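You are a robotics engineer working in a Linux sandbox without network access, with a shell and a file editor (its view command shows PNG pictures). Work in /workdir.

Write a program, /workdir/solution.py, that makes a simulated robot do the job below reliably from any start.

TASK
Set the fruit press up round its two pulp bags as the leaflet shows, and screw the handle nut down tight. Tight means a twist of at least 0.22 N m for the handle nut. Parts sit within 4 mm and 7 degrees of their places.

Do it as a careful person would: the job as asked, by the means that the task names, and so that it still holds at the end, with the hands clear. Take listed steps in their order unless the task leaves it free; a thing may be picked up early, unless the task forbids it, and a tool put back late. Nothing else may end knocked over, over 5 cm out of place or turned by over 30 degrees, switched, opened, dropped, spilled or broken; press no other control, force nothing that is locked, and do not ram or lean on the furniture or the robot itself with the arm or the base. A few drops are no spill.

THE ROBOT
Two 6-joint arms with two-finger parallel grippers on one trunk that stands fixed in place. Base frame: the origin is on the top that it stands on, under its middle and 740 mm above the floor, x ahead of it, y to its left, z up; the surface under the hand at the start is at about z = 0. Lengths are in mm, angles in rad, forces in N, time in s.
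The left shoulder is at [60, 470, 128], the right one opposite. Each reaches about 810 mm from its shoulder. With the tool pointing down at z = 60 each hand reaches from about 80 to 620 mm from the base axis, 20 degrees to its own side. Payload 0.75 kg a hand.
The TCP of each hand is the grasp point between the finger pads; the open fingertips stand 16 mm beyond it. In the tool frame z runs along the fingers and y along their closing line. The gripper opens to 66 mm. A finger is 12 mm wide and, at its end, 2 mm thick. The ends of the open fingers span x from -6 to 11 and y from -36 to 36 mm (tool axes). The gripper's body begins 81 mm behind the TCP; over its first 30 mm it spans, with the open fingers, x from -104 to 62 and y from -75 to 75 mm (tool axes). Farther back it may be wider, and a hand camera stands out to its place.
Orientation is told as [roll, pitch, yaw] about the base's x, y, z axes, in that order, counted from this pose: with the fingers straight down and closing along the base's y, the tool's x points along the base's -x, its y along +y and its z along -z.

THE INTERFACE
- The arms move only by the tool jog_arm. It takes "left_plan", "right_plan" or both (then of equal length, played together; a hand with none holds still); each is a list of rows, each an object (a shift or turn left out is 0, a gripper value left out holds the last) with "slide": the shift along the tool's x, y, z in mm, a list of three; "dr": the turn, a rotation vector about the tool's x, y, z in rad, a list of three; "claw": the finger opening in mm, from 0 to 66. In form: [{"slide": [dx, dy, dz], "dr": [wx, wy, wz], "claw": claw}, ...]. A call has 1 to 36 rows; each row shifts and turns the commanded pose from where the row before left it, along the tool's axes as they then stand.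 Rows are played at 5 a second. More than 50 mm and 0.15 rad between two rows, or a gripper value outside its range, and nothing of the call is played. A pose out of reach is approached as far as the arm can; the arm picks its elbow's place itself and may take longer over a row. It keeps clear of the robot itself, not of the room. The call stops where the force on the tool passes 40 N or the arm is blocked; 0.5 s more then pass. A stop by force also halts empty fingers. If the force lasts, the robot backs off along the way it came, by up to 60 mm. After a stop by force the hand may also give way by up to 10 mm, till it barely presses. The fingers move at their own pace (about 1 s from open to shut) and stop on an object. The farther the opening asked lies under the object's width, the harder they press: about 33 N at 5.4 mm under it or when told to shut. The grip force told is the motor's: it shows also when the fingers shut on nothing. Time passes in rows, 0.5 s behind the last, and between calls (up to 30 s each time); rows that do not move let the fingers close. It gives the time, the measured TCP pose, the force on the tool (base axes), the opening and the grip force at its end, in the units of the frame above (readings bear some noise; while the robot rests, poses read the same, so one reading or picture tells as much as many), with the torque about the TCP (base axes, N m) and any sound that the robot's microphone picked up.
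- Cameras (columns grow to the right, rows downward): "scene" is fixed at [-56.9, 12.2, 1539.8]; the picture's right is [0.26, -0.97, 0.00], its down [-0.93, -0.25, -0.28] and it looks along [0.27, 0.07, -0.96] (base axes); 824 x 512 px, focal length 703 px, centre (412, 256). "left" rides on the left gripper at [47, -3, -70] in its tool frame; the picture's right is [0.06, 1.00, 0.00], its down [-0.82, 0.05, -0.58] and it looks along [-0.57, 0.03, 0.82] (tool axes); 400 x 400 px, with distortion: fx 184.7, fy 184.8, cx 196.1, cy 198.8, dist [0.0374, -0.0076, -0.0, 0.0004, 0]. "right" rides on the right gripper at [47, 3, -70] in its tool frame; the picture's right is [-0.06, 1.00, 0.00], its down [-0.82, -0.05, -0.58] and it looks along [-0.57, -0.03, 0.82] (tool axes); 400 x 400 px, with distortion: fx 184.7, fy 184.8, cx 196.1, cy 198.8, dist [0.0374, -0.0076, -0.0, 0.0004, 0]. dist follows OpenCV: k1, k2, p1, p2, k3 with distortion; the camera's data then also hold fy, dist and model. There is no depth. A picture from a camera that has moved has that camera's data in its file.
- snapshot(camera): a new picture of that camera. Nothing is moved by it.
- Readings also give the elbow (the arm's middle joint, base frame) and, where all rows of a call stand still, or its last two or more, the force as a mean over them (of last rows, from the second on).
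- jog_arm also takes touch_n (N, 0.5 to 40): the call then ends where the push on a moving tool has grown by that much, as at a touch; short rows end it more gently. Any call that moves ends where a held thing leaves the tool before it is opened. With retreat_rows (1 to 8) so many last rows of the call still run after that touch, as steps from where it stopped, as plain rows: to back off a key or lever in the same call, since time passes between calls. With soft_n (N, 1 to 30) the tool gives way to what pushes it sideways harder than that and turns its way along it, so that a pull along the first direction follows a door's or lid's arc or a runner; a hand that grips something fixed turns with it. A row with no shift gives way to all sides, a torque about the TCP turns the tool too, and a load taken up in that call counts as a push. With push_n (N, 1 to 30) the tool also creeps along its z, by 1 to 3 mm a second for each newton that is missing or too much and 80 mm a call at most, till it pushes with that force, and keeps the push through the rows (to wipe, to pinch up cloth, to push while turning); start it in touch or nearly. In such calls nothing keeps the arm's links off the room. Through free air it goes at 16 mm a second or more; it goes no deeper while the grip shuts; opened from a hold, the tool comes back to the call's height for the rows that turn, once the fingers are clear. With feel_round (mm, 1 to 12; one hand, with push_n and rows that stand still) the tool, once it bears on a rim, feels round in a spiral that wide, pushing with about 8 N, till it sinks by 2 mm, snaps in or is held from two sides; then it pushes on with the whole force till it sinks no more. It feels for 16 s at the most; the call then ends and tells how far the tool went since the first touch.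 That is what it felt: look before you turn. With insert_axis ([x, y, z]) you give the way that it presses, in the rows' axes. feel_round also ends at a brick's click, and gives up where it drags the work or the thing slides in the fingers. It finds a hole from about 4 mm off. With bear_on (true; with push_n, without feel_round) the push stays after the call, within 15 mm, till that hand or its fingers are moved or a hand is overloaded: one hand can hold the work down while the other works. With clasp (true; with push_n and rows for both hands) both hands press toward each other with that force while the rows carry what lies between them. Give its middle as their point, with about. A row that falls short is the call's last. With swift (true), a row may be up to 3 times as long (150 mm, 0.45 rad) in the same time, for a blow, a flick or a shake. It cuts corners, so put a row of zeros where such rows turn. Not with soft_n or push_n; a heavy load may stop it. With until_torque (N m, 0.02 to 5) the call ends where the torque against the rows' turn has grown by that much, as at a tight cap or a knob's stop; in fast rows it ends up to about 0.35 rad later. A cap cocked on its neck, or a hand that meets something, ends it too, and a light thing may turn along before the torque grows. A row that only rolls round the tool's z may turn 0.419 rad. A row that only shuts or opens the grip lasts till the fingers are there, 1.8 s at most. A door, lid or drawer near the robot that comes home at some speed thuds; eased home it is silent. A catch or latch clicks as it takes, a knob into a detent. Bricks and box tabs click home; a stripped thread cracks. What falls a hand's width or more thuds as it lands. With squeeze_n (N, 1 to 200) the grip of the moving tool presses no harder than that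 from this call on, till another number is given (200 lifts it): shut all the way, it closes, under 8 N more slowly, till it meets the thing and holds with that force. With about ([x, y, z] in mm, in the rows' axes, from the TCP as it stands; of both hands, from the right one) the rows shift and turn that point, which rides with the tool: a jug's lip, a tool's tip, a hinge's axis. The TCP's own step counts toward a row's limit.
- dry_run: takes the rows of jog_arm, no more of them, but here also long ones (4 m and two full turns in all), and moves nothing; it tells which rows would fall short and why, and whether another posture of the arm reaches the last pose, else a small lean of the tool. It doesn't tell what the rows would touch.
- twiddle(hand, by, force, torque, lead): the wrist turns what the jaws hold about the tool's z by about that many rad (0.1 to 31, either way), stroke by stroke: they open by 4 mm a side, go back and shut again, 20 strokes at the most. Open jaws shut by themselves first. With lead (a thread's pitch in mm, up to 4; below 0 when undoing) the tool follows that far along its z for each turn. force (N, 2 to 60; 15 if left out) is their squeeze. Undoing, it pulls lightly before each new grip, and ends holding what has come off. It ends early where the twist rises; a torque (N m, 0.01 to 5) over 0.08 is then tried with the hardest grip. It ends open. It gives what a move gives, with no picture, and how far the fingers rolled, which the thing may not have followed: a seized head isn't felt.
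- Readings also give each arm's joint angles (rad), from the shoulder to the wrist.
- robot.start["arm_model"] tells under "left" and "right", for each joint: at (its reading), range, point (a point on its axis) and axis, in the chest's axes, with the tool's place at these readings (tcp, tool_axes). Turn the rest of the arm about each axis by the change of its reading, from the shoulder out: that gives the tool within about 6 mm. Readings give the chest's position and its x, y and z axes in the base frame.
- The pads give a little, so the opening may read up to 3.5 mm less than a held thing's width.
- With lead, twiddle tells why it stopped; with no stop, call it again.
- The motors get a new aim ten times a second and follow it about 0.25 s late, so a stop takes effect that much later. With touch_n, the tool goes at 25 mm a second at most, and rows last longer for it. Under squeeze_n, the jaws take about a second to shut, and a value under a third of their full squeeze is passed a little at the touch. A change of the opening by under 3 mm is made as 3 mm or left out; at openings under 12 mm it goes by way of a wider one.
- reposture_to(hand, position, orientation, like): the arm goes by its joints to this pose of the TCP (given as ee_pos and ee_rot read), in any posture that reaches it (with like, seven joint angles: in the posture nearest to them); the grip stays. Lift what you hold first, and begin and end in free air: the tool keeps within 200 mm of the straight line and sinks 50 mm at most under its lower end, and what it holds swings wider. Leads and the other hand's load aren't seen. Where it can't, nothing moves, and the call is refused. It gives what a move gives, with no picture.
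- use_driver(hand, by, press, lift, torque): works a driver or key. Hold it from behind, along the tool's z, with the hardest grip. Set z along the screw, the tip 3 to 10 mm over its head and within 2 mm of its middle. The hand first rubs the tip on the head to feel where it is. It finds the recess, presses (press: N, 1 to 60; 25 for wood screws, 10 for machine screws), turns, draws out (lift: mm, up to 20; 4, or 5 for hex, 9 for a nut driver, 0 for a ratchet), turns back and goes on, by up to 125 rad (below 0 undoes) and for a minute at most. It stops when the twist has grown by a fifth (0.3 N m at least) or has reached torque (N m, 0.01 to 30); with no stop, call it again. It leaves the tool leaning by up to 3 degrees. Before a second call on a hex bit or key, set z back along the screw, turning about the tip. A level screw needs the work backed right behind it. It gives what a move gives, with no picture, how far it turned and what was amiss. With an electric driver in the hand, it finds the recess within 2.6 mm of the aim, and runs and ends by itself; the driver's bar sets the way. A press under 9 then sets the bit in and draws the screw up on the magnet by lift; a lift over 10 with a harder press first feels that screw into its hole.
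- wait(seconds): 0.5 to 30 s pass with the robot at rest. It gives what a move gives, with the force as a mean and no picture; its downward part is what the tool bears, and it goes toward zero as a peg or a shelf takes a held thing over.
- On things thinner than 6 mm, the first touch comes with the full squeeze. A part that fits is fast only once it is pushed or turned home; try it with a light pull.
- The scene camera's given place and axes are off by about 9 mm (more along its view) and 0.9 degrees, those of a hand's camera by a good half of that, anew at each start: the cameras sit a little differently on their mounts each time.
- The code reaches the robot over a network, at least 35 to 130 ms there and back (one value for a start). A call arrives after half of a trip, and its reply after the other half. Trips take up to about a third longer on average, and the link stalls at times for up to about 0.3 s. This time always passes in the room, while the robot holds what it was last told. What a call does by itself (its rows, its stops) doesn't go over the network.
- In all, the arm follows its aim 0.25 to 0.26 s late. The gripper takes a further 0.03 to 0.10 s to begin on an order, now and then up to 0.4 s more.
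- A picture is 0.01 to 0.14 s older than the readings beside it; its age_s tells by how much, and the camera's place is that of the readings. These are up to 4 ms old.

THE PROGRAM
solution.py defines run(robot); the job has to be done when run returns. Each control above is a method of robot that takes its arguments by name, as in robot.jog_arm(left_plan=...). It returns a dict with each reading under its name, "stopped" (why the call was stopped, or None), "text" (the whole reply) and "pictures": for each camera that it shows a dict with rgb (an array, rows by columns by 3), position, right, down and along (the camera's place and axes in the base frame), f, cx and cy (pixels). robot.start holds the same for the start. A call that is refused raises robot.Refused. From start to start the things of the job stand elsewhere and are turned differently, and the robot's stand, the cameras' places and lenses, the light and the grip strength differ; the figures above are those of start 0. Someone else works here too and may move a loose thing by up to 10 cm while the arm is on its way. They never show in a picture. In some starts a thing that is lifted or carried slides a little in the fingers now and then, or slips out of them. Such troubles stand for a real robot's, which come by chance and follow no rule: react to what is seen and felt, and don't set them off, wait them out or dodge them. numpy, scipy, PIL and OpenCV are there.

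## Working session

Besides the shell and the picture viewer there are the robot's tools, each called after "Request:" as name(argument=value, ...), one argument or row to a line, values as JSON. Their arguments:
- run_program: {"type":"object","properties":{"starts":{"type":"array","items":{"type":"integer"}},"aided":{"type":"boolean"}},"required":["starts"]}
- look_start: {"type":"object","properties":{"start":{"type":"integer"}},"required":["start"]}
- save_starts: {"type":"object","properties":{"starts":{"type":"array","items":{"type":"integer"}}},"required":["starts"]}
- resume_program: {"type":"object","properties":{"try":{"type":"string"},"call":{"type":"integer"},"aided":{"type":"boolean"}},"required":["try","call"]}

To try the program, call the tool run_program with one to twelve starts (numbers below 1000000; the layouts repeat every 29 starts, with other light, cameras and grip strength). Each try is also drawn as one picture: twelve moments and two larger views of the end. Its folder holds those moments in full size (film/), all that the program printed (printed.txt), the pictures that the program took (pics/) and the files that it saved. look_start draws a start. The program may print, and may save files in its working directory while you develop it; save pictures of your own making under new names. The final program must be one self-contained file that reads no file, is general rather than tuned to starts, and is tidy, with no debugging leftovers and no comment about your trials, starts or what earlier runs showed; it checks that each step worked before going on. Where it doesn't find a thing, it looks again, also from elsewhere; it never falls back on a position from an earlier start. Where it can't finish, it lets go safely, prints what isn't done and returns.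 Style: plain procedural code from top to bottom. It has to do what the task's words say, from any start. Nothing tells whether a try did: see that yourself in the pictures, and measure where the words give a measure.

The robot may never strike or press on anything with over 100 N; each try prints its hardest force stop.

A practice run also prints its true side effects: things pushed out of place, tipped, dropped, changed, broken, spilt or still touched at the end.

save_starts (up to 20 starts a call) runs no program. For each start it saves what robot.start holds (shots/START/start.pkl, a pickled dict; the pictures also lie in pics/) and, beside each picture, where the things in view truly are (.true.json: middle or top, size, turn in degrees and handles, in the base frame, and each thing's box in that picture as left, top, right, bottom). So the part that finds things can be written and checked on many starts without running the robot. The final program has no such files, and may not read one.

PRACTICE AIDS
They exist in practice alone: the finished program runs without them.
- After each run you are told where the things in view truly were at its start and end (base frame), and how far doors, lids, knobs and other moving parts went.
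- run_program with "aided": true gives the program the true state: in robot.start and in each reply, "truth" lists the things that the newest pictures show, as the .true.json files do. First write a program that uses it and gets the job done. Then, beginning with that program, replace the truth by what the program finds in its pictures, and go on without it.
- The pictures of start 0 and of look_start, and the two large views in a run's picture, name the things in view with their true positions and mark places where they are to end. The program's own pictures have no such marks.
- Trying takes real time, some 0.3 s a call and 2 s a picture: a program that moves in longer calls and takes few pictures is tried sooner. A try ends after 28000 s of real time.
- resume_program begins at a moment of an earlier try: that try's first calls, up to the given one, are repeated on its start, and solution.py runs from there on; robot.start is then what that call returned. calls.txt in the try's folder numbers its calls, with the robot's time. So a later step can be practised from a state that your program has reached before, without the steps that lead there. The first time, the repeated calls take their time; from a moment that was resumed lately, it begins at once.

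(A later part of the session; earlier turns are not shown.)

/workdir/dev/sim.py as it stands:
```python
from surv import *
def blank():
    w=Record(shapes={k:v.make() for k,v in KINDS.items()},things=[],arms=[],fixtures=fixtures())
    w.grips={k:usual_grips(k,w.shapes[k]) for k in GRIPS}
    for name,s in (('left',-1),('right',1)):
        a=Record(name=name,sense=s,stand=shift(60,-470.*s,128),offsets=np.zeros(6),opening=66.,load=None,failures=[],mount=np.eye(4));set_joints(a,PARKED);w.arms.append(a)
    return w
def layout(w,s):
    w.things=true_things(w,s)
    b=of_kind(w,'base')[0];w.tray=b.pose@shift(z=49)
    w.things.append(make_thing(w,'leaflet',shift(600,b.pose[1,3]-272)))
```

```bash
cd /workdir && cat src/95_nut.py src/99_run.py src/30_parts.py
```

```text
# ---------------------------------------------------------------- screwing the nut down

HUB_WIDTH, OVER_HANDLES, OVER_HUB, PITCH, LOOSE = 35.0, 23.0, 24.0, 2.0, 52.0
NOTCH = 5 * DEG
# Twists in N m, as the motors tell them: the one aimed at, and the least that is taken as tight.
TIGHT, TIGHT_ENOUGH = 0.45, 0.36


def hub_grip(tilt, roll):
    """A tool pose that holds the nut's hub above its handles, in the nut's frame."""
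    tool = leaning(0, tilt, roll)
    pad = apply(tool, PAD_CENTRE + (0, 0, 3))[0]
    return shift(-pad[X], -pad[Y], OVER_HANDLES - tip_heights(tool, 0)) @ tool


def hub_tools(w, wrench, azimuths, heights):
    return w.tray @ turn(Z, azimuths) @ shift(z=heights) @ wrench.grip


def plan_strokes(w, nut):
    """The arm, grip and falling azimuths that give a long, easy stroke round the spindle."""
    room, best, choice = make_room(w, [nut]), 0, None
    heights = height_over(nut, w.tray) + np.array([-14, OVER_HUB - 5])
    for arm in w.arms:
        ahead = inv(w.tray) @ arm.stand
        azimuths = np.arctan2(-ahead[Y, 3], -ahead[X, 3]) + NOTCH * np.arange(15, -16, -1)
        for tilt, roll in corners(range(10, 61, 5), (0, 180), [0])[:, :2] * DEG:
            wrench = Record(arm=arm, grip=hub_grip(tilt, roll))
            tools = hub_tools(w, wrench, azimuths[:, None], heights)
            easy = rate(room, arm, tools, np.full(len(tools), LOOSE), None) < 3
            span = min(np.argmin(np.r_[half, False]) for half in (easy[15:], easy[15::-1])) - 1
            if span * np.cos(tilt) > best:
                best, choice = span * np.cos(tilt), wrench
                wrench.azimuths = azimuths[15 - span:16 + span]
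    if choice is None:
        raise RuntimeError("no hand can turn the nut")
    return choice


def hub_azimuth(w, wrench):
    """The azimuth that the hand has got to."""
    middle = wrench.azimuths.mean()
    return middle + wrap(heading(inv(w.tray) @ wrench.arm.tool @ inv(wrench.grip)) - middle)


def grip_hub(w, wrench, nut):
    """Looks how far down the nut is, and takes its hub at the beginning of a stroke."""
    arm = wrench.arm
    nut.placed, nut.doubt = False, spread(0.5, 0.5, 1.5, 1, 1, 10)
    fit_to_press(w, [look(w, arm)], nut, 6)
    nut.placed = True
    settle(w, arm, hub_tools(w, wrench, wrench.azimuths[0], height_over(nut, w.tray)), 1.6)
    set_fingers(w, arm, 0, squeeze_n=200)
    if abs(arm.opening - HUB_WIDTH) > 4:
        raise RuntimeError("the grip on the nut's hub missed")


def turn_hub(w, wrench, nut, azimuths, pace, **options):
    """Turns the nut through these azimuths, bearing lightly on it; tells whether the twist rose."""
    arm, start = wrench.arm, hub_azimuth(w, wrench)
    heights = height_over(nut, w.tray) - 1.5 + PITCH * (azimuths - start) / (2 * np.pi)
    stop = drive(w, arm, solve_joints(arm, hub_tools(w, wrench, azimuths, heights)), pace, **options)
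    turned = hub_azimuth(w, wrench) - start
    nut.pose = nut.pose @ turn(Z, turned) @ shift(z=PITCH * turned / (2 * np.pi))
    return bool(stop) or arm.torque[Z] > 0.2


def tighten(w, wrench):
    """Turns on in small steps until the nut is tight; returns the greatest twist."""
    arm, peak = wrench.arm, 0.0
    for _ in range(14):
        glide(w, arm, w.tray @ turn(Z, -3.5 * DEG) @ inv(w.tray) @ arm.tool, 8)
        peak = max(peak, arm.torque[Z])
        if peak > TIGHT or (peak > TIGHT_ENOUGH and arm.torque[Z] < peak - 0.1):
            break
    return peak


def swing_back(w, wrench, nut):
    """Lets go of the hub and takes the open fingers back over the handles."""
    set_fingers(w, wrench.arm, LOOSE)
    azimuths = np.linspace(hub_azimuth(w, wrench), wrench.azimuths[0], 25)[1:]
    heights = height_over(nut, w.tray) + np.minimum(6, 1.5 * np.minimum(range(2, 26), range(23, -1, -1)))
    drive(w, wrench.arm, solve_joints(wrench.arm, hub_tools(w, wrench, azimuths, heights)), 44)


def screw_down(w):
    """Runs the nut down to the washer stroke by stroke, and tightens it."""
    nut, washer = of_kind(w, "nut")[0], of_kind(w, "washer")[0]
    wrench, w.attempt = plan_strokes(w, nut), None
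    arm, snug = wrench.arm, False
    first = hub_tools(w, wrench, wrench.azimuths[0], height_over(nut, w.tray))
    travel(w, other_arm(w, arm), PARKED)
    travel(w, arm, solve_joints(arm, shift(z=OVER_HUB) @ first), LOOSE)
    glide(w, arm, first, 7)
    for _ in range(40):
        grip_hub(w, wrench, nut)
        gap = height_over(nut, washer.pose) - washer.shape.high[Z]
        if snug and tighten(w, wrench) > TIGHT_ENOUGH:
            set_fingers(w, arm, LOOSE)
            glide(w, arm, shift(z=OVER_HUB + 6) @ arm.tool, 7)
            if gap > 3:
                raise RuntimeError("the nut binds before it is down")
            return
        snug = not snug and turn_hub(w, wrench, nut, wrench.azimuths[1:], 44 if gap > 2.2 else 26,
                                     until_torque=0.25 if gap > 2.2 else 0.15)
        swing_back(w, wrench, nut)
    raise RuntimeError("the nut does not get tight")


# ---------------------------------------------------------------- the job

def holders(w):
    return [arm for arm in w.arms if arm.load]


def back_out(w, arm):
    """Lifts a load that has not found its place clear of it."""
    move, thing = w.move, arm.load
    if move.stations is not None and norm(thing.pose[:2, 3] - move.seat[:2, 3]) < 15:
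        for station in move.stations[::-1]:
            if height_over(thing, station) < 0:
                glide(w, arm, station @ inv(arm.grip), 5)
    elif apply(thing.pose, thing.shape.skin)[:, Z].min() < LIFT / 2:
        glide(w, arm, shift(z=LIFT) @ arm.tool, 8)


def free_hands(w):
    """Draws the hands back from whatever they are close to, and sets down what they hold."""
    for arm in w.arms:
        if arm.load:
            back_out(w, arm)
            measure_load(w, arm, None, 10, True)
        elif finger_gap(w, arm) < 12:
            let_go(w, arm, min(max(arm.opening + GAPE, 20), WIDE_OPEN))
    for _ in range(3):
        for arm in holders(w):
            move = plan_held(w, arm, False)
            if not move:
                raise RuntimeError(f"there is no way to set a {arm.load.kind} down")
            carry_out(w, move)


def work_on(w, spot):
    """Carries on with the job after a mishap at this spot, to its end or to the next mishap."""
    free_hands(w)
    find_again(w, spot)
    for _ in range(80):
        if not next_kind(w):
            return screw_down(w)
        w.attempt, w.last_spot, move = None, None, plan_move(w)
        if not move:
            for thing in of_kind(w, next_kind(w)):
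                thing.sure = thing.placed or thing.held
            raise RuntimeError(f"a {next_kind(w)} is not to be found or not to be reached")
        carry_out(w, move)
    raise RuntimeError("the work does not get on")


def assemble(w):
    """Does the job, trying again after mishaps as long as that gets it further; tells if it is done."""
    placed, fruitless, spot = 0, 0, None
    while fruitless < 10:
        try:
            work_on(w, spot)
            return True
        except (RuntimeError, w.robot.Refused) as mishap:
            print(f"Mishap: {mishap}.")
        spot, now = w.last_spot, sum(thing.placed for thing in w.things)
        placed, fruitless = max(placed, now), 1 if now > placed else fruitless + 1
        for arm in w.arms:
            arm.failures = arm.failures[-6:] if fruitless > 1 else []
        if w.attempt:
            w.attempt[0].failures.append(w.attempt[1])
        w.attempt = None
    return False


def withdraw(w):
    """Leaves the hands empty and clear of the press."""
    try:
        free_hands(w)
        for arm in w.arms:
            go(w, arm, PARKED)
    except (RuntimeError, w.robot.Refused) as mishap:
        print(f"The hands could not withdraw: {mishap}.")


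def run(robot):
    w = make_world(robot)
    rise_from_start(w)
    while not w.things and w.surveys < 3:
        map_table(w, survey(w, swing))
    if w.things and assemble(w):
        print("The press is set up and its nut is tight.")
    else:
        left = [kind for kind in STEPS
                if sum(thing.placed for thing in of_kind(w, kind)) < KINDS[kind].count]
        print(f"Not done: {''.join(f'placing the {kind}, ' for kind in left)}tightening the nut.")
    withdraw(w)
# ---------------------------------------------------------------- the shapes of the things

def outline(points, z):
    return np.c_[np.array(points, float), np.full(len(points), float(z))]


def circle(radius, z, count=24, centre=(0, 0), start=0.0):
    angles = start + np.arange(count) * 2 * np.pi / count
    return outline(radius * np.c_[np.cos(angles), np.sin(angles)] + centre, z)


def oblong(half_x, half_y, z, centre=(0, 0)):
    return outline(np.array([[1, 1], [-1, 1], [-1, -1], [1, -1]]) * (half_x, half_y) + centre, z)


def arc(radius, half_angle, count):
    angles = np.linspace(-half_angle, half_angle, count)
    return radius * np.c_[np.cos(angles), np.sin(angles)]


def loft(rings, hollow=False):
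    """Vertices and triangles of the solid through these rings; a hollow one closes on itself."""
    count, levels = len(rings[0]), len(rings)
    here, ahead = np.arange(count), np.roll(np.arange(count), -1)
    faces = []
    for level in range(levels if hollow else levels - 1):
        low, high = level * count, (level + 1) % levels * count
        faces += [np.c_[low + here, low + ahead, high + ahead],
                  np.c_[low + here, high + ahead, high + here]]
    if not hollow:
        hub, top = np.full(count, levels * count), (levels - 1) * count
        faces += [np.c_[hub, ahead, here], np.c_[hub + 1, top + here, top + ahead]]
        rings = list(rings) + [rings[0].mean(0), rings[-1].mean(0)]
    return np.vstack(rings), np.vstack(faces)


def lathe(profile, count=24, centre=(0, 0), hollow=False, start=0.0):
    return loft([circle(radius, z, count, centre, start) for radius, z in profile], hollow)


def box(half_x, half_y, low, high, centre=(0, 0)):
    return loft([oblong(half_x, half_y, z, centre) for z in (low, high)])


def moved(pose, solid):
    return apply(pose, solid[0]), solid[1]


def rod(start, end, radius):
    """A round bar between two points of the x-z plane."""
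    run = np.subtract(end, start)
    return moved(shift(start[0], 0, start[1]) @ turn(Y, np.arctan2(*run)),
                 lathe([(radius, 0), (radius, norm(run))], 10))


def skin_points(triangles, spacing):
    """Points all over the triangles, about so far apart."""
    points = []
    for triangle in triangles:
        sides = norm(np.roll(triangle, 1, 0) - np.roll(triangle, 2, 0), axis=1)
        apex, first, second = np.roll(triangle, -sides.argmin(), 0)
        across = np.linspace(first, second, int(2 * sides.min() / spacing) + 2)
        along = np.linspace(0, 1, int(2 * sides.max() / spacing) + 2)[:, None, None]
        points.append((apex + along * (across - apex)).reshape(-1, 3))
    points = np.vstack(points)
    cells = np.round(points / spacing).astype(int) @ [1 << 24, 1 << 12, 1]
    return points[np.unique(cells, return_index=True)[1]]


def make_shape(colour, solids, marks=(), crease=0.85, spacing=2.5):
    """Faces, edges and skin of a thing; marks are outlines drawn on faces that look up."""
    triangles, edges = [], []
    for vertices, faces in solids:
        corner = vertices[faces]
        normals = unit(np.cross(corner[:, 1] - corner[:, 0], corner[:, 2] - corner[:, 0]))
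        ends = np.vstack([faces[:, [0, 1]], faces[:, [1, 2]], faces[:, [2, 0]]])
        order = np.argsort(ends.min(1) * len(vertices) + ends.max(1), kind="stable")
        one, other = normals[order[0::2] % len(faces)], normals[order[1::2] % len(faces)]
        edge = np.concatenate([vertices[ends[order[0::2]]], one[:, None], other[:, None]], 1)
        edges.append(edge[(one * other).sum(1) < 0.9999])
        triangles.append(corner)
    for mark in marks:
        up = np.tile([0, 0, 1.0], (len(mark), 1))
        edges.append(np.stack([mark, np.roll(mark, -1, 0), up, up], 1))
    triangles, edges = np.vstack(triangles), np.vstack(edges)
    bend = (edges[:, 2] * edges[:, 3]).sum(1)
    skin = skin_points(triangles, spacing)
    low, high = triangles.min((0, 1)), triangles.max((0, 1))
    return Record(colour=colour, triangles=triangles, edges=edges, drawn=bend > 0.9999,
                  sharp=(bend < crease) | (bend > 0.9999), skin=skin, low=low, high=high,
                  middle=(low + high) / 2, radius=norm(skin - (low + high) / 2, axis=1).max())


SPINDLE = [(7.5, 56), (7.5, 245), (5.2, 253)]
RACK_FLOOR = 8.0


def spindle_shape():
    return make_shape("grey", [lathe(SPINDLE, 12)], crease=0.75)


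def base_shape():
    solids = [lathe([(102.5, 38.1), (112, 67.1), (106.9, 67.1), (99.1, 49)], 48),
              lathe(SPINDLE, 12), box(10, 20, 49, 56.2), rod((-105, 44.5), (-132, 39), 6.8)]
    for leg in turn(Z, np.arange(3) * 120 * DEG):
        solids += [moved(leg, lathe([(16, 0), (16, 5.5)], 16, (112.6, 0))),
                   moved(leg, rod((114.7, 6), (89.4, 42), 9))]
    return make_shape("red", solids, crease=0.75)


def floor_shape():
    octagon = [(apothem / np.cos(np.pi / 8), z)
               for apothem, z in ((59.5, 6), (58, 21.8), (55.35, 21.8), (55.35, 6))]
    wedge = loft([outline([(63.7, -tip), (74.4, -heel), (74.4, heel), (63.7, tip)], z)
                  for tip, heel, z in ((3.07, 7.35, 6), (1.44, 5.83, 21.75))])
    solids = [lathe([(80, 0), (80, 24), (76, 24), (73.55, 6)], 48),
              lathe(octagon, 8, hollow=True, start=np.pi / 8)]
    solids += [moved(turn(Z, (k + 0.5) * np.pi / 4), wedge) for k in range(8)]
    solids += [box(8.6, 15.2, 6, 16.5, (0, y)) for y in (-38.7, 38.7)]
    return make_shape("grey", solids, [oblong(10.4, 20.6, 6.02)])


def stave_shape():
    return make_shape("wood", [loft([
        outline(np.r_[arc(radius, np.arcsin(21 / radius), 7), [(60, 21), (60, -21)]] - (66.5, 0), z)
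        for radius, z in ((73, 0), (73, 94), (69.2, 94.01), (69.2, 112), (66, 120))])])


def bag_shape():
    return make_shape("purple", [loft([
        outline(arc(radius, np.arccos(flat / radius), 15) - (31, 0), z)
        for radius, flat, z in ((49.2, 12, 0), (51.7, 11.2, 6.5), (51.2, 11.2, 87.6),
                                (48.1, 12.1, 91.5))])], crease=-2)


def hoop_shape():
    ring = lathe([(72.8, 0), (72.8, 17.6), (70.8, 17.6), (70.8, 0)], 48, hollow=True)
    return make_shape("dark", [ring] + [box(5.5, 11, 0.8, 17.2, (0, y)) for y in (-82.5, 82.5)])


def board_shape():
    rim = arc(58.5, np.arccos(0.84 / 58.5), 19)
    stations = [0, 6, 12, 18]
    notch = np.c_[np.interp(range(19), stations, [0.84, 9.5, 9.5, 0.84]),
                  np.interp(range(19), stations, [-9.7, -9.7, 9.7, 9.7])]
    slab = loft([np.array([(*inner, 0), (*inner, 15.6), (*outer, 15.6), (*outer, 0)])
                 for inner, outer in zip(notch, rim)])
    pegs = [lathe([(4.9, 15.6), (4.9, 36), (2.7, 40)], 12, (24, y)) for y in (-26, 26)]
    return make_shape("wood", [moved(shift(-29.5), solid) for solid in [slab] + pegs], crease=0.8)


def block_shape():
    return make_shape("wood", [box(41, 12, 0, 34)],
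                      [circle(5.5, 34.01, 16, (x, 0)) for x in (-24, 24)])


def plate_shape():
    return make_shape("green", [box(20, 52, 0, 21.8)], [circle(8.6, 21.81, 16)])


def washer_shape():
    return make_shape("brass", [lathe([(20.6, 0), (20.6, 11), (9, 11), (9, 0)], hollow=True)])


def nut_shape():
    solids = [lathe([(17.5, 0), (17.5, 33.7), (8.3, 33.7), (8.3, 0)], hollow=True)]
    ball = [(9.2 * np.sin(a), 16 - 9.2 * np.cos(a)) for a in np.linspace(0.2, np.pi - 0.2, 7)]
    for side in (1, -1):
        solids += [rod((side * 15, 16), (side * 56, 16), 5), lathe(ball, 12, (side * 56, 0))]
    return make_shape("red", solids, crease=0.6)


def rack_shape():
    return make_shape("wood", [box(50, 144.9, 0, RACK_FLOOR)] + [
        box(4.2, 145, 0, 28.3, (x, 0)) for x in (-46.2, -22.2, 22.2, 46.2)], spacing=4)


def leaflet_shape():
    return make_shape("pale", [moved(turn(Y, 29.5 * DEG), box(1, 211, 1, 305))], spacing=6)


# How to make each shape, how many there are, and after how many degrees it looks the same again.
KINDS = {kind: Record(make=make, count=count, period=period) for kind, make, count, period in (
    ("base", base_shape, 1, 360), ("rack", rack_shape, 1, 180), ("leaflet", leaflet_shape, 1, 360),
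    ("floor", floor_shape, 1, 180), ("bag", bag_shape, 2, 360), ("hoop", hoop_shape, 1, 180),
    ("plate", plate_shape, 1, 180), ("washer", washer_shape, 1, 15), ("nut", nut_shape, 1, 180),
    ("stave", stave_shape, 8, 360), ("board", board_shape, 2, 360), ("block", block_shape, 2, 180),
    ("spindle", spindle_shape, 0, 15))}

MASSES = {"floor": 0.47, "bag": 0.32, "hoop": 0.2, "nut": 0.2}

# These are the same upside down.
REVERSIBLE = ("bag", "hoop", "block", "plate", "washer")


def flips(shape):
    """No turn, and a half turn about each axis through the middle of the shape."""
    middle = shift(*shape.middle)
    return middle @ [np.eye(4), *(turn(axis, np.pi) for axis in (X, Y, Z))] @ inv(middle)
```

```bash
cd /workdir && cat src/10_geometry.py src/20_arms.py src/70_motion.py
```

```text
"""Builds the fruit press round its two pulp bags and screws the handle nut down.

The hand cameras find the parts and calibrate both arms on them. Each part is then looked at,
picked up, measured in the fingers, lowered to its place and looked at again.
Lengths are in mm and angles in rad; a pose is a 4 x 4 matrix in the base frame.
"""
from types import SimpleNamespace as Record

import cv2
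import numpy as np
from numpy.linalg import inv, norm
from scipy.linalg import block_diag
from scipy.optimize import linear_sum_assignment
from scipy.sparse.csgraph import dijkstra
from scipy.spatial import cKDTree
from scipy.spatial.transform import Rotation

DEG = np.pi / 180
X, Y, Z = 0, 1, 2


# ---------------------------------------------------------------- poses

def turn(axis, angle):
    """Rotation about a coordinate axis; an array of angles gives an array of poses."""
    angle = np.asarray(angle, float)
    pose = np.tile(np.eye(4), angle.shape + (1, 1))
    i, j = (axis + 1) % 3, (axis + 2) % 3
    pose[..., i, i] = pose[..., j, j] = np.cos(angle)
    pose[..., j, i] = np.sin(angle)
    pose[..., i, j] = -np.sin(angle)
    return pose


def shift(x=0.0, y=0.0, z=0.0):
    offset = np.stack(np.broadcast_arrays(x, y, z), -1)
    pose = np.tile(np.eye(4), offset.shape[:-1] + (1, 1))
    pose[..., :3, 3] = offset
    return pose


def apply(pose, points):
    return points @ pose[..., :3, :3].swapaxes(-1, -2) + pose[..., None, :3, 3]


def step_pose(step):
    """Pose from a shift and a rotation vector."""
    pose = shift(*step[:3])
    pose[:3, :3] = cv2.Rodrigues(np.array(step[3:], float))[0]
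    return pose


def pose_step(pose):
    return np.r_[pose[:3, 3], Rotation.from_matrix(pose[:3, :3]).as_rotvec()]


def twists(pose):
    """Turns a small step in the pose's own axes into a twist about the base's origin."""
    rotation = pose[:3, :3]
    matrix = block_diag(rotation, rotation)
    matrix[:3, 3:] = np.cross(pose[:3, 3], rotation.T).T
    return matrix


def heading(pose):
    return np.arctan2(pose[Y, X], pose[X, X])


def wrap(angle):
    return (angle + np.pi) % (2 * np.pi) - np.pi


def unit(vectors):
    return vectors / (norm(vectors, axis=-1, keepdims=True) + 1e-12)


def spread(x, y, z, roll, pitch, yaw):
    """Uncertainty of a pose in its own axes, from mm and degrees."""
    return np.diag([x, y, z, roll * DEG, pitch * DEG, yaw * DEG])


# ---------------------------------------------------------------- the arms' geometry

UPPER_ARM, FOREARM, WRIST_TO_TCP = (59.55, 300.0), 300.0, 199.8
JOINT_LOW = np.array([-2.6, -1.6, 0.42, -2.95, 0.27, -2.95])
JOINT_HIGH = np.array([2.6, 1.15, 2.9, 2.95, 2.1, 2.95])
FINGERS_DOWN = turn(Y, np.pi)
FLANGE = turn(Y, np.pi / 2)
WIDE_OPEN = 66.0


def links(arm, joints):
    """Poses of upper arm, forearm, wrist and tool when the motors read these angles."""
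    q = np.moveaxis(joints + arm.offsets, -1, 0)
    upper = arm.stand @ turn(Z, arm.sense * q[0]) @ turn(Y, q[1])
    fore = upper @ shift(UPPER_ARM[0], 0, UPPER_ARM[1]) @ turn(Y, q[2] - np.pi / 2)
    wrist = fore @ shift(FOREARM) @ turn(X, arm.sense * q[3]) @ turn(Y, q[4])
    tool = wrist @ shift(WRIST_TO_TCP) @ turn(X, arm.sense * q[5]) @ FLANGE
    return upper, fore, wrist, tool


def tool_pose(arm, joints):
    return links(arm, joints)[3]


def solve_joints(arm, tool):
    """Motor angles for a tool pose, with the elbow up and the wrist bent forward."""
    tool = inv(arm.stand) @ tool
    wrist = tool[..., :3, 3] - WRIST_TO_TCP * tool[..., :3, Z]
    upper, crank = np.hypot(*UPPER_ARM), np.arctan2(*UPPER_ARM)
    cosine = ((wrist ** 2).sum(-1) - upper ** 2 - FOREARM ** 2) / (2 * upper * FOREARM)
    bend = np.arccos(np.clip(cosine, -1, 1))
    waist = np.arctan2(wrist[..., Y], wrist[..., X])
    shoulder = (np.arctan2(norm(wrist[..., :2], axis=-1), wrist[..., Z]) - crank
                - np.arctan2(FOREARM * np.sin(bend), upper + FOREARM * np.cos(bend)))
    rest = turn(Y, np.pi / 2 - shoulder - bend - crank) @ turn(Z, -waist) @ tool @ FLANGE.T
    return np.stack([arm.sense * waist, shoulder, bend + crank,
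                     arm.sense * np.arctan2(rest[..., Y, X], -rest[..., Z, X]),
                     np.arccos(np.clip(rest[..., X, X], -1, 1)),
                     arm.sense * np.arctan2(rest[..., X, Y], rest[..., X, Z])], -1) - arm.offsets


def reach(arm, tool):
    """Like solve_joints, but nan where a joint would leave its range."""
    joints = solve_joints(arm, tool)
    within = ((joints >= JOINT_LOW) & (joints <= JOINT_HIGH)).all(-1, keepdims=True)
    return np.where(within, joints, np.nan)


def joint_twists(arm, joints):
    upper, fore, wrist, _ = links(arm, joints)
    axes = np.array([arm.sense * arm.stand[:3, Z], upper[:3, Y], fore[:3, Y],
                     arm.sense * fore[:3, X], wrist[:3, Y], arm.sense * wrist[:3, X]])
    points = np.array([link[:3, 3] for link in (upper, upper, fore, wrist, wrist, wrist)])
    return np.c_[np.cross(points, axes), axes].T


def shoulder_load(arm, joints, mass):
    """The torque in N m that the arm's weight and a load of so many kg put on the shoulder."""
    _, fore, wrist, tool = links(arm, joints)
    levers = [norm((link - arm.stand)[..., :2, 3], axis=-1) for link in (fore, wrist, tool)]
    return 0.00981 * sum(share * lever for share, lever in zip((0.99, 0.89, 0.38 + mass), levers))


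def leaning(azimuth, tilt, roll=0.0):
    """A tool that points along the azimuth, tilted from straight down; camera below at roll 0."""
    return turn(Z, azimuth) @ turn(Y, -np.asarray(tilt)) @ FINGERS_DOWN @ turn(Z, roll)


def finger_section(z):
    """A finger's extent at this z of the tool: from and to along x, and outward from its pad."""
    return [np.interp(z, [-62, -42, -25, -4, 16], values) for values in (
        [-31, -23, -15.5, -8, -1], [31, 23, 17.3, 13.1, 9.1], [4, 4, 2, 0, 0],
        [27, 27, 19, 10, 1.5])]


def corners(xs, ys, zs):
    return np.array([(x, y, z) for x in xs for y in ys for z in zs], float)


HAND_BOXES = [((-32, 32), (-75, 75), (-112, -81)), ((-30, 30), (-35, 35), (-175, -112)),
              ((44, 62), (-12, 12), (-86, -62)), ((-110, -60), (-21, 21), (-135, -95)),
              ((-60, -30), (-15, 15), (-140, -110))]


def arm_pieces(arm, joints, opening):
    """The arm as convex pieces, each given by its corners in the base frame."""
    upper, fore, _, tool = links(arm, joints)
    pieces = [corners(*box) for box in HAND_BOXES] + [corners((-17, 0), (-70, 70), (-81, -66))]
    for side in (1, -1):
        for span in ((16, -4), (-4, -25), (-25, -42), (-42, -66)):
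            pieces.append(np.vstack([
                corners((low, high), side * (opening / 2 + np.array([inner, outer])), [z])
                for z, (low, high, inner, outer) in zip(span, map(finger_section, span))]))
    return [apply(tool, piece) for piece in pieces] + [
        apply(fore, corners((-30, 330), (-36, 36), (-28, 28))),
        apply(upper, corners((-30, 70), (-45, 45), (0, 330))),
        apply(arm.stand, corners((-100, 100), (-100, 100), (-128, 20)))]




# ---------------------------------------------------------------- moving the arms

# Per joint, in rad: the lag from friction, and what each mm of the hand's lever adds to it and to the sag.
FRICTION_LAG = np.array([2.8, -1.8, 2.5, 2.5, 3, 2]) / 1e3
FRICTION_GROWTH = np.array([0, 3.1, 1.5, 0, 0, 0]) / 1e5
SAG_GROWTH = np.array([0, 3.7, 3, 0, 0, 0]) / 1e5
TURN_LEVER = 333.0


def tool_reading(reply, arm):
    pose = shift(*reply[arm.name + "_ee_pos"])
    pose[:3, :3] = Rotation.from_euler("xyz", reply[arm.name + "_ee_rot"]).as_matrix()
    return pose @ FINGERS_DOWN


def set_joints(arm, joints):
    arm.joints, arm.tool = joints, tool_pose(arm, joints)
    if arm.load:
        arm.load.pose = arm.tool @ arm.grip


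def take_readings(w, reply):
    for arm in w.arms:
        set_joints(arm, solve_joints(arm.told, tool_reading(reply, arm)))
        arm.opening = float(reply[arm.name + "_grip_width"])
        arm.force = np.array(reply[arm.name + "_ft_force"])
        arm.torque = np.array(reply[arm.name + "_ft_torque"])


def jog(w, arm, rows, **options):
    """Plays the rows. Raises if the load is lost or the arm is stopped; a torque stop is returned."""
    for first in range(0, len(rows), 36):
        reply = w.robot.jog_arm(**{arm.name + "_plan": rows[first:first + 36]}, **options)
        take_readings(w, reply)
        stop, w.last_spot = reply["stopped"], arm.tool[:3, 3]
        if stop:
            arm.lead = np.array([0, 1, 1, 0, 0, 0.0])
        if arm.load and (arm.opening < arm.held_width / 2 - 0.5 or "left the tool" in str(stop)):
            lost, arm.load = arm.load, None
            forget(w, lost)
            raise RuntimeError(f"a {lost.kind} slipped out of the {arm.name} hand")
        if stop and "until_torque" not in options:
            raise RuntimeError(f"the {arm.name} arm was {stop.split(';')[0]}")
        if stop:
            return stop
    return None


def set_fingers(w, arm, opening, **options):
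    jog(w, arm, [{"claw": float(opening)}], **options)


def straight(start, end, spacing=8):
    """Poses along the straight way from one pose to another, without the first."""
    step = pose_step(inv(start) @ end)
    count = int(max(norm(step[:3]), TURN_LEVER * norm(step[3:])) / spacing) + 1
    return np.array([start @ step_pose(step * (k + 1) / count) for k in range(count)])


def aims_for(arm, joints):
    """Tool poses that lead the soft arm through these postures against its weight and friction."""
    upper, fore, _, tool = links(arm.told, joints)
    levers = np.zeros_like(joints)
    for k, link in ((1, upper), (2, fore)):
        levers[:, k] = norm((tool @ shift(z=-110) - link)[:, :2, 3], axis=1)
    bands = np.maximum(FRICTION_LAG + FRICTION_GROWTH * levers, 0.002)
    leads = [arm.lead]
    for change in np.diff(joints, axis=0):
        leads.append(np.clip(leads[-1] + change / 0.002, -1, 1))
    arm.lead = leads[-1]
    return tool_pose(arm.told, joints + bands * leads - SAG_GROWTH * levers)


def drive(w, arm, path, pace, opening=None, **options):
    """Runs the arm through these joint angles at so many mm a row."""
    path = np.vstack([arm.joints, path])
    tools = tool_pose(arm.told, path)
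    steps = np.array([pose_step(step) for step in inv(tools[:-1]) @ tools[1:]])
    lengths = np.max([norm(steps[:, :3], axis=1), TURN_LEVER * norm(steps[:, 3:], axis=1),
                      230 * abs(np.diff(path, axis=0)).max(1)], 0) + 1e-6
    along = np.r_[0, np.cumsum(lengths)]
    fine = np.linspace(0, along[-1], 200)
    speed = np.interp(fine, along[1:], np.broadcast_to(pace, lengths.shape))
    speed[[0, -1]] = np.minimum(speed[[0, -1]], 2)
    speed = np.sqrt((speed ** 2 + 24 * abs(fine[:, None] - fine)).min(1))
    clock = np.r_[0, np.cumsum(np.diff(fine) * 2 / (speed[1:] + speed[:-1]))]
    marks = np.interp(np.linspace(0, clock[-1], int(clock[-1]) + 2), clock, fine)
    joints = np.stack([np.interp(marks, along, angles) for angles in path.T], 1)
    aims = aims_for(arm, joints)
    aims = np.vstack([aims[:1]] + [straight(*pair, 49.5) for pair in zip(aims, aims[1:])])
    rows = [{"slide": step[:3].tolist(), "dr": step[3:].tolist()}
            for step in map(pose_step, inv(aims[:-1]) @ aims[1:])]
    if opening is not None:
        rows[-min(len(rows), 6)]["claw"] = float(opening)
    return jog(w, arm, rows, **options)


def glide(w, arm, tool, pace=10, opening=None):
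    drive(w, arm, solve_joints(arm, straight(arm.tool, tool)), pace, opening)


def misfit(tool, goal, points):
    """How far the worst of these points of the tool is from its goal; the height counts less."""
    return norm((apply(tool, points) - apply(goal, points)) * (1, 1, 0.45), axis=1).max()


def settle(w, arm, tool, tolerance, points=corners([4], [-25, 25], [16])):
    """Corrects the soft arm until these points of the tool are within the tolerance; returns their error."""
    for attempt in range(9):
        error = misfit(arm.tool, tool, points)
        if error < tolerance * (1 + attempt / 8) or attempt == 8:
            return error
        glide(w, arm, arm.tool @ step_pose(pose_step(inv(arm.tool) @ tool) * (1 - 0.6 / (1 + error))), 6)


def go(w, arm, goal, opening=None):
    """Takes the arm to the goal if there is a clear way, and tells whether there was."""
    if norm((goal - arm.joints) * JOINT_LEVERS) < (40 if goal is PARKED else 2):
        if opening and abs(opening - arm.opening) > 1:
            set_fingers(w, arm, opening)
        return True
    route = find_route(w, arm, goal)
    if route is None:
        return False
    path, gaps = route
    drive(w, arm, path, np.clip(0.9 * gaps, 8, 38), opening)
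    if norm((arm.tool - tool_pose(arm, goal))[:3, 3]) > 22:
        set_joints(arm, goal)
        drive(w, arm, path[:-8:-1], 12)
        raise RuntimeError(f"the {arm.name} arm met something on its way")
    return True


def travel(w, arm, goal, opening=None):
    """Takes the arm to the goal, parking the other arm if it bars all ways."""
    if not go(w, arm, goal, opening):
        if not (go(w, other_arm(w, arm), PARKED) and go(w, arm, goal, opening)):
            raise RuntimeError(f"the {arm.name} arm finds no clear way")


def look(w, arm):
    picture = w.robot.snapshot(camera=arm.name)["pictures"][arm.name]
    view = make_view(w, arm, picture)
    set_joints(arm, view.joints)
    return view
```

```bash
cd /workdir && cat src/60_room.py src/85_survey.py
```

```text
# ---------------------------------------------------------------- keeping clear

BACK_WALL, SIDE_WALLS, FAR, CARRY = 795.0, 800.0, 60.0, 42.0
PARKED = np.array([0.1, -0.8, 1.9, 0, 1.6, 0])
JOINT_LEVERS = np.array([500, 450, 350, 140, 200, 110.0])


def box_balls(sides, cell):
    """Balls (x, y, z, radius) that fill a box."""
    counts = [max(1, round((high - low) / cell)) for low, high in sides]
    centres = corners(*[np.linspace(*side, 2 * n + 1)[1::2] for side, n in zip(sides, counts)])
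    return np.c_[centres, np.full(len(centres), 0.5 * norm(np.ptp(sides, axis=1) / counts))]


def finger_balls():
    balls = []
    for z in (14.5, 11.5, 8, 3.5, -2, -9, -17, -27, -39, -53, -68):
        low, high, inner, outer = finger_section(z)
        radius = (outer - inner) / 2 + 0.6
        balls += [(x, (inner + outer) / 2, z, radius)
                  for x in np.linspace(low + 0.8 * radius, high - 0.8 * radius, 3)]
    return np.array(balls)


FINGER = finger_balls()
BODY = np.vstack([box_balls(sides, 26) for sides in HAND_BOXES])
HAND = np.vstack([FINGER, FINGER * (1, -1, 1, 1), BODY])
HAND_SPREAD = np.outer(np.repeat([0.5, -0.5, 0], [len(FINGER), len(FINGER), len(BODY)]), (0, 1, 0))
FORE_BALLS = np.array([(x, 0, 0, 42) for x in range(0, 331, 30)], float)
UPPER_BALLS = np.array([(max(0, z - 240), 0, z, 52) for z in range(180, 301, 40)], float)
RADII = np.r_[HAND[:, 3], FORE_BALLS[:, 3], UPPER_BALLS[:, 3]]


def hand_centres(opening):
    return HAND[:, :3] + np.multiply.outer(opening, HAND_SPREAD)


def ball_centres(arm, joints, opening):
    upper, fore, _, tool = links(arm, joints)
    return np.concatenate([apply(tool, hand_centres(opening)), apply(fore, FORE_BALLS[:, :3]),
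                           apply(upper, UPPER_BALLS[:, :3])], -2)


def ball_skin(centres, radii):
    directions = unit(np.delete(corners(*[(-1, 0, 1)] * 3), 13, 0))
    return (centres[..., None, :] + radii[:, None, None] * directions).reshape(-1, 3)


def arm_skin(arm, joints, opening):
    """Points all over the arm in one posture or several."""
    return ball_skin(ball_centres(arm, joints, opening), RADII)


def fixtures():
    """Points all over the arms' pedestals and the camera post between them."""
    solids = [lathe([(55, 0), (55, 50), (30, 60), (30, 700)])]
    solids += [lathe([(108, 0), (108, 30), (98, 35), (98, 165)], centre=(60, y)) for y in (470, -470)]
    return np.vstack([skin_points(vertices[faces], 6) for vertices, faces in solids])


def other_arm(w, arm):
    return w.arms[arm is w.arms[0]]


def make_room(w, without=(), extra=()):
    """All that stands on the table, but for some things, and with some more points."""
    points = [apply(thing.pose, thing.shape.skin) for thing in w.things
              if not thing.held and not any(thing is item for item in without)]
    return cKDTree(np.vstack([w.fixtures, *points, *extra]), 32, False, balanced_tree=False)


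def room_round(w, arm):
    """The room as this arm finds it, with the other arm in it."""
    other = other_arm(w, arm)
    extra = [arm_skin(other, other.joints, other.opening)]
    if other.load:
        extra.append(apply(other.load.pose, other.load.shape.skin))
    return make_room(w, extra=extra)


def ball_gaps(room, centres, radii, far):
    """How far each ball is from the room, the table and the walls, up to far."""
    gaps = np.empty(centres.shape[:-1])
    for group in (radii < 13, (radii >= 13) & (radii < 35), radii >= 35):
        if group.any():
            gaps[..., group] = room.query(centres[..., group, :], eps=0.03,
                                          distance_upper_bound=far + radii[group].max())[0]
    planes = np.minimum(BACK_WALL - centres[..., X], SIDE_WALLS - abs(centres[..., Y]))
    return np.minimum(np.minimum(gaps, np.minimum(planes, centres[..., Z] + 2.5)) - radii, far)


def clearance(room, arm, joints, opening, load=None, far=FAR):
    """The least gap between the arm, with a load given by points in its tool's frame, and all else."""
    centres = ball_centres(arm, joints, opening)
    gaps = ball_gaps(room, centres, RADII, far).min(-1)
    bulky = np.flatnonzero((HAND[:, 3] > 10) & (HAND[:, Z] > -130))[::2]
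    points, radii = centres[..., bulky, :], RADII[bulky]
    if load is not None:
        carried, size = apply(tool_pose(arm, joints), load), np.full(len(load), 3.0)
        gaps = np.minimum(gaps, ball_gaps(room, carried, size, far).min(-1))
        points, radii = np.concatenate([points, carried[..., ::4, :]], -2), np.r_[radii, size[::4]]
    limbs = np.r_[len(HAND):len(HAND) + 9:2, len(RADII) - len(UPPER_BALLS):len(RADII)]
    own = norm(points[..., None, :] - centres[..., None, limbs, :], axis=-1)
    return np.minimum(gaps, 2 * (own - radii[:, None] - RADII[limbs] + 8).min((-1, -2)))


def finger_gap(w, arm):
    count = 2 * len(FINGER)
    centres = apply(arm.tool, hand_centres(arm.opening)[:count])
    return ball_gaps(room_round(w, arm), centres, RADII[:count], FAR).min()


def load_points(arm):
    if not arm.load:
        return None
    skin = arm.load.shape.skin
    cells = np.round(skin / 13).astype(int) @ [1 << 24, 1 << 12, 1]
    return apply(arm.grip, skin[np.unique(cells, return_index=True)[1]])


def burden(arm, joints, kind):
    """A price for carrying such a thing far from the shoulder; infinite where that would stall."""
    torque = shoulder_load(arm, joints, MASSES.get(kind, 0))
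    return np.where(torque < 12.4, 4 * np.clip(torque - 11.2, 0, None) ** 2, np.inf)


def low_postures(arm, goal):
    """Postures that hold the load upright and low, on the way to the goal and to either side of it."""
    loads = tool_pose(arm, np.linspace(arm.joints, goal, 8)) @ arm.grip
    places = np.linspace(loads[0, :2, 3], loads[-1, :2, 3], len(loads))
    aside = unit(places[-1] - places[0])[::-1] * (-1, 1)
    turns = turn(Z, np.array([heading(load) for load in loads])) @ inv(arm.grip)
    return [reach(arm, shift(*(places + off * aside).T, height) @ turns)
            for off in (0, -70, 70, -150, 150) for height in (CARRY, 100, 160, loads[-1, Z, 3])]


def way_points(arm, goal, low, extra):
    """Postures round the straight way to the goal; extra ones are scattered at random."""
    direct = np.linspace(arm.joints, goal, 5)
    tools = tool_pose(arm, direct)
    inward = unit((arm.stand - tools)[:, :2, 3]).T
    lifted = [reach(arm, shift(*(back * inward), up) @ tools)
              for up in (60, 130, 210) for back in (0, 90, 190)]
    drawn = [reach(arm, tools[[0, -1]] @ shift(z=-back)) for back in (40, 100)]
    folded = [direct + share * (PARKED - direct) * (0, 1, 1, 0, 0.5, 0) for share in (0.2, 0.5, 1)]
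    nodes = np.vstack(lifted + drawn + folded + (low_postures(arm, goal) if low else []))
    nodes = nodes[~np.isnan(nodes[:, 0])]
    random = np.random.default_rng(extra)
    scattered = random.choice(np.vstack([nodes, direct, direct]), extra) + random.normal(
        size=(extra, 6)) * random.uniform(10, 70, (extra, 1)) / JOINT_LEVERS
    return np.vstack([nodes, np.clip(scattered, JOINT_LOW, JOINT_HIGH)])


def cheapest_route(nodes, toll, caution):
    """The cheapest way from the first node to the second, as joint angles and gaps, or None.

    Legs are examined only once they look best; caution makes long unexamined legs look worse.
    """
    tolls, lengths = toll(nodes)[0], norm((nodes[:, None] - nodes) * JOINT_LEVERS, axis=-1) + 1e-3
    costs = lengths * (tolls[:, None] + tolls) / 2 * (1 + caution * lengths) + 40
    best, route, legs = np.inf, None, {}
    while len(legs) < (150 if route is None else 30):
        total, previous = dijkstra(costs, indices=1, return_predecessors=True)
        if best <= 1.1 * total[0]:
            break
        stops = [0]
        while stops[-1] != 1:
            stops.append(previous[stops[-1]])
        chain = list(zip(stops, stops[1:]))
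        for a, b in set(chain) - set(legs):
            joints = np.linspace(nodes[a], nodes[b], int(lengths[a, b] / 18) + 2)[1:]
            cost, gaps = toll(joints)
            legs[a, b] = np.c_[joints, gaps]
            costs[a, b] = costs[b, a] = lengths[a, b] * cost.mean() + 40
        if sum(costs[leg] for leg in chain) < best:
            best, route = sum(costs[leg] for leg in chain), np.vstack([legs[leg] for leg in chain])
    return None if route is None else (route[:, :6], route[:, 6])


def find_route(w, arm, goal):
    """A way to the goal that keeps wide of all things, or None.

    An empty hand goes high. A load goes low and upright where it can, in case it falls.
    """
    room, load = room_round(w, arm), load_points(arm)
    ends = np.array([arm.joints, goal])
    end_gaps = clearance(room, arm, ends, arm.opening, load)
    if end_gaps[1] < -6:
        return None

    def toll(joints):
        gaps, tools = clearance(room, arm, joints, arm.opening, load), tool_pose(arm, joints)
        away = norm((joints[:, None] - ends) * JOINT_LEVERS, axis=-1)
        needed = np.minimum((end_gaps - 2 + 0.12 * away).min(1), 14)
        height = apply(tools, HAND[:1, :3] if load is None else load)[..., Z].min(-1)
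        cost = 1 + 8 * (1 - gaps / FAR) ** 3
        if low:
            cost += np.clip(height - CARRY, 0, None) / 40
        else:
            cost += np.clip(170 - height, 0, None) / 25
        if arm.load:
            cost += (5 * np.sqrt(np.clip(1 - (tools @ arm.grip)[:, Z, Z], 0, 0.2))
                     + np.minimum(burden(arm, joints, arm.load.kind), 20))
        return np.where(gaps > needed, cost, np.inf), gaps

    for low, extra in [(True, 0)] * bool(arm.load) + [(False, 0), (False, 60), (False, 200)]:
        route = cheapest_route(np.vstack([ends, way_points(arm, goal, low, extra)]), toll, low / 500)
        if route:
            return route
    return None




# ---------------------------------------------------------------- getting to know the table

# Tool poses of the left arm for the survey: x, y, z, azimuth, tilt, roll; the right one mirrors them.
SURVEY = [(250, 250, 340, -45, 40, 150), (470, 220, 340, -60, 45, 130), (620, 300, 340, -40, 55, 180),
          (600, 410, 340, 0, 50, 160), (430, 410, 340, 20, 25, 110), (240, 130, 340, -90, 45, 90),
          (300, 410, 340, -30, 0, 0), (330, 200, 330, -70, 55, 0), (330, 400, 340, -100, 40, -60),
          (250, 330, 340, -20, 20, -100), (400, 330, 340, 0, 45, -140)]


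def make_world(robot):
    w = Record(robot=robot, things=[], arms=[], fixtures=fixtures(), tray=None, move=None,
               attempt=None, last_spot=None, surveys=0,
               shapes={kind: entry.make() for kind, entry in KINDS.items()})
    w.grips = {kind: usual_grips(kind, w.shapes[kind]) for kind in GRIPS}
    for name, sense in (("left", -1), ("right", 1)):
        picture, stand = robot.start["pictures"][name], shift(60, -470.0 * sense, 128)
        arm = Record(name=name, sense=sense, stand=stand, offsets=np.zeros(6), errors=np.zeros(18),
                     lead=np.zeros(6), load=None, failures=[], white=np.array([128, 120, 108.0]))
        arm.lens = Record(fx=picture["f"], fy=picture["fy"], cx=picture["cx"], cy=picture["cy"],
                          k1=picture["dist"][0], k2=picture["dist"][1])
        arm.told = Record(sense=sense, stand=stand, offsets=np.zeros(6),
                          mount=inv(tool_reading(robot.start, arm)) @ camera_pose(picture))
        arm.mount = mount_from_fingers(arm, picture["rgb"], robot.start[name + "_grip_width"])
        w.arms.append(arm)
    take_readings(w, robot.start)
    return w


def swing(w, arm, goal):
    """Moves the joints straight to the goal; for use high above the table."""
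    drive(w, arm, np.linspace(arm.joints, goal, 30)[1:], 44)
    return True


def rise_from_start(w):
    for arm in w.arms:
        outward = unit((arm.tool - arm.stand)[:3, 3] * (1, 1, 0))
        lean = step_pose(np.r_[0, 0, 0, np.cross(outward, (0, 0, 25 * DEG)) @ arm.tool[:3, :3]])
        glide(w, arm, shift(z=max(0, 335 - arm.tool[Z, 3])) @ arm.tool @ lean, 25)
    swing(w, w.arms[1], PARKED)


def survey(w, move):
    """Pictures of the whole table from both hands, each time from somewhat other sides."""
    swerve, w.surveys = (0, 20, -20, 10, -10)[w.surveys % 5], w.surveys + 1
    views = []
    for arm in w.arms:
        move(w, other_arm(w, arm), PARKED)
        room, side = room_round(w, arm), -arm.sense
        for x, y, z, azimuth, tilt, roll in SURVEY:
            tool = shift(x, side * y, z) @ leaning(*np.array([
                side * (azimuth + swerve), tilt, side * roll]) * DEG)
            goal = np.clip(solve_joints(arm, tool), JOINT_LOW + 0.06, JOINT_HIGH - 0.06)
            if (move is swing or clearance(room, arm, goal, arm.opening) > 20) and move(w, arm, goal):
                views.append(look(w, arm))
    return views


def look_round(w, points, lowest, scene):
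    """Pictures of these points from several sides, by the hands that can come near them."""
    views, target = [], points.mean(0)
    arms = sorted(w.arms, key=lambda arm: -norm(arm.stand[:3, 3] - target))
    for arm, wanted in zip(arms, (3, 7)):
        other = other_arm(w, arm)
        for attempt in range(wanted - len(views)):
            vantage = plan_view(w, arm, posed(other, PARKED, WIDE_OPEN), make_room(w), scene, points,
                                [view.pose[:3, 3] for view in views], lowest)
            if vantage is not None and go(w, other, PARKED, WIDE_OPEN) and go(w, arm, vantage, WIDE_OPEN):
                views.append(look(w, arm))
    return views


def top_layer(w):
    """The parts in the press that nothing rests on yet."""
    for kind in list(STEPS)[::-1]:
        layer = [thing for thing in of_kind(w, kind) if thing.placed]
        if layer:
            return [] if kind == "nut" else layer
    return []


def follow_press(w, views):
    """Moves the press in the scene if the views show it pushed aside; tells whether they do."""
    base = of_kind(w, "base")[0]
    guesses = shift(*corners((0, -12, 12), (0, -12, 12), [0]).T) @ base.pose
    found = best_fit(with_things(w, [thing for thing in w.things if thing is not base]),
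                     views, "base", guesses)
    if found.merit < LEAST_MERIT or misfit(found.pose, base.pose, circle(100, 50)) < 3.5:
        return False
    push = found.pose @ inv(base.pose)
    w.tray = push @ w.tray
    for thing in w.things:
        if thing is base or thing.placed:
            thing.pose = push @ thing.pose
    return True


def recheck(w, views, thing):
    """Fits a loose thing afresh if the views show its place, and forgets it if it is not there."""
    seen = filling(views, thing, w.things)[1]
    if seen > 0.8 and standing(thing.pose):
        forget(w, thing)
        found = best_fit(w, views, thing.kind, [thing.pose])
        if found.merit > LEAST_MERIT:
            thing.sure = thing.sure and found.merit > 0.6 * thing.merit
            thing.pose, thing.merit = found.pose, found.merit
            w.things.append(thing)
    elif seen > 0.8:
        thing.sure = False


def recheck_placed(w, views, thing):
    """Casts doubt on a part in the press if the views show that it has been knocked out of place."""
    share, seen = filling(views, thing, w.things)
    trial = make_thing(w, thing.kind, thing.pose, spread(3, 3, 1.5, 2, 2, 6))
    adjust(views, [trial], [trial if item is thing else item for item in w.things], (7, 4, 2), None, False)
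    if seen > 0.8 and (share < 0.55 or (trial.support > 0.3 and not sits_in(trial, thing.pose, 1.3))):
        thing.placed = thing.sure = False


def look_closely(w, thing):
    """Looks at a doubtful thing from several sides and finds it afresh; tells whether it is there."""
    scene = [item for item in w.things if item is not thing]
    views = look_round(w, some_points(thing.shape, thing.pose), 60, scene)
    forget(w, thing)
    found = seek(w, views, thing.kind, [middle_of(thing)], thing.shape.radius + 50, [thing.pose])
    if not found or found.merit < LEAST_MERIT:
        return False
    found.regrips = thing.regrips
    w.things.append(found)
    if found.kind == next_kind(w):
        found.placed = any(sits_in(found, seat, 0.8) for place in free_places(w, found.kind) for seat in place)
    return True


def search(w, views, spots, reach_out):
    """Seeks the missing parts in these views, and looks closely at all that is doubtful."""
    ruled_out = []
    for _ in range(3):
        for kind in (kind for kind in missing(w) if kind in STEPS):
            hints = [fit.pose for fit in standing_fits(w, views, colour_volume(w, views, [kind]), kind)]
            while kind in missing(w):
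                found = seek(w, views, kind, spots, reach_out, hints, ruled_out)
                if not found:
                    break
                found.sure = False
                w.things.append(found)
        mistaken = [middle_of(thing) for thing in loose_things(w)
                    if not thing.sure and not look_closely(w, thing)]
        if not mistaken:
            return
        ruled_out += mistaken


def find_again(w, spot):
    """Looks round the spot of a mishap, and then over the whole table if a thing is still missing."""
    if spot is not None:
        views = look_round(w, points_round(spot), 165, w.things)
        at_press = norm(w.tray[:2, 3] - spot[:2]) < 200
        if at_press:
            follow_press(w, views)
        for thing in loose_things(w):
            if norm((middle_of(thing) - spot)[:2]) < 260:
                recheck(w, views, thing)
        search(w, views, [spot], 220)
        for thing in top_layer(w) if at_press else []:
            recheck_placed(w, views, thing)
        if not all(thing.sure for thing in w.things):
            search(w, views, [spot], 220)
    for thing in loose_things(w):
        if not thing.sure:
            look_closely(w, thing)
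    if missing(w):
        views = survey(w, go)
        for thing in loose_things(w):
            recheck(w, views, thing)
        discover(w, views, [kind for kind in missing(w) if kind not in STEPS])
        search(w, views, corners((110, 350, 590), range(-500, 501, 250), [0]), 170)
```

```bash
cd /workdir && cp -r src tmp/src_bak7 && ls; ls runs* tries* 2>/dev/null | head -50; cat dev/ed.py; cat tmp/v3.py; cat tmp/tt.sh
```

```text
bench
dev
pics
runs
shots
solution.py
src
start0
tmp
runs:
003_start10
004_start10
005_start13
006_start13
007_start13
008_start13
009_start17
009_start2
009_start21
009_start5
009_start7
009_start9
010_start2
010_start9
011_start0
011_start1
011_start10
011_start11
011_start12
011_start13
011_start3
011_start4
011_start6
011_start8
012_start0
012_start3
012_start4
012_start6
013_start3
014_start14
014_start15
014_start3
014_start4
014_start6
015_start14
016_start14
017_start1
017_start16
017_start18
017_start19
017_start20
017_start22
017_start23
017_start24
017_start25
017_start26
017_start27
017_start28
018_start1
def sub(p,a,b,n=1):
    p='/workdir/src/'+p+'.py' if '/' not in p else p
    s=open(p).read();assert s.count(a)==n,(p,a,s.count(a));open(p,'w').write(s.replace(a,b))
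def between(p,a,b,new):
    p='/workdir/src/'+p+'.py' if '/' not in p else p
    s=open(p).read();assert s.count(a)==1,(p,a,s.count(a));i=s.index(a);j=s.index(b,i+1) if b else len(s);open(p,'w').write(s[:i]+new+s[j:])
import sys;sys.path.insert(0,'dev')
from sim import *
prog.tr=lambda *a:None
w=blank()
def desc(w,m):
    k=m.thing.kind;a=m.arm
    return '%s%s%s%s%d/%d/%d'%(k[:3],{'press':'','table':'*','hand':'>'}[m.goal],'' if m.usual else '?%d'%min(norm(pose_step(inv(m.grip) @ f @ m.hold)[3:]) / DEG for f in flips(m.thing.shape)),a.name[0].upper(),np.degrees(np.arccos(-(m.thing.pose@m.grip)[2,2]))+.5,np.degrees(np.arccos(-(m.seat@m.hold)[2,2]))+.5,m.width)
if __name__=='__main__':
  for s in map(int,sys.argv[1:]):
    layout(w,s);t=time.time();out=[]
    fs=[f for f in glob.glob('runs/*/state_01_floor*') if int(f.split('/')[1].split('start')[1])%29==s]
    if fs: w.things=[make_thing(w,x.kind,x.pose) for x in load_state(sorted(fs)[-1]).things]
    elif glob.glob(f'tmp/det{s}.pkl'): w.things=[make_thing(w,x.kind,x.pose) for x in pickle.load(open(f'tmp/det{s}.pkl','rb'))[0].things]
    w.tray=w.things[0].pose@shift(z=49)
    while next_kind(w):
        kind=next_kind(w);m=plan_move(w)
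        if not m:
            out.append('FAIL '+kind);x=[x for x in of_kind(w,kind) if not x.placed]
            if not x: x=[make_thing(w,kind,None)];w.things+=x
            x[0].pose=free_places(w,kind)[0][0];x[0].placed=True;continue
        k=m.thing.kind
        sl=shoulder_load(m.arm,holder_postures(m),MASSES.get(k,0)).max()
        if k!=kind or m.goal!='press' or sl>11.5 or not m.usual: out.append('FETCH'*(k!=kind)+desc(w,m)+(',%.1f'%sl if sl>11.5 else ''))
        m.thing.pose=m.seat;m.thing.placed=m.goal=='press';m.thing.regrips+=m.goal!='press'
        if m.thing.regrips>3: out.append('LOOP');m.thing.placed=True
    print(s,len(w.things),round(time.time()-t),' '.join(out),flush=True)
#!/bin/bash
# tt.sh RUN from to [grep -v pattern]
awk -F'[][ ]' -v a=$2 -v b=$3 '$2>=a && $2<=b' /workdir/runs/$1/trace.txt | grep -Ev "${4:-zzzz}" | sed -E 's/ views .*//; s/ cpu [0-9]+//; s/ +/ /g' | cut -c1-150
```

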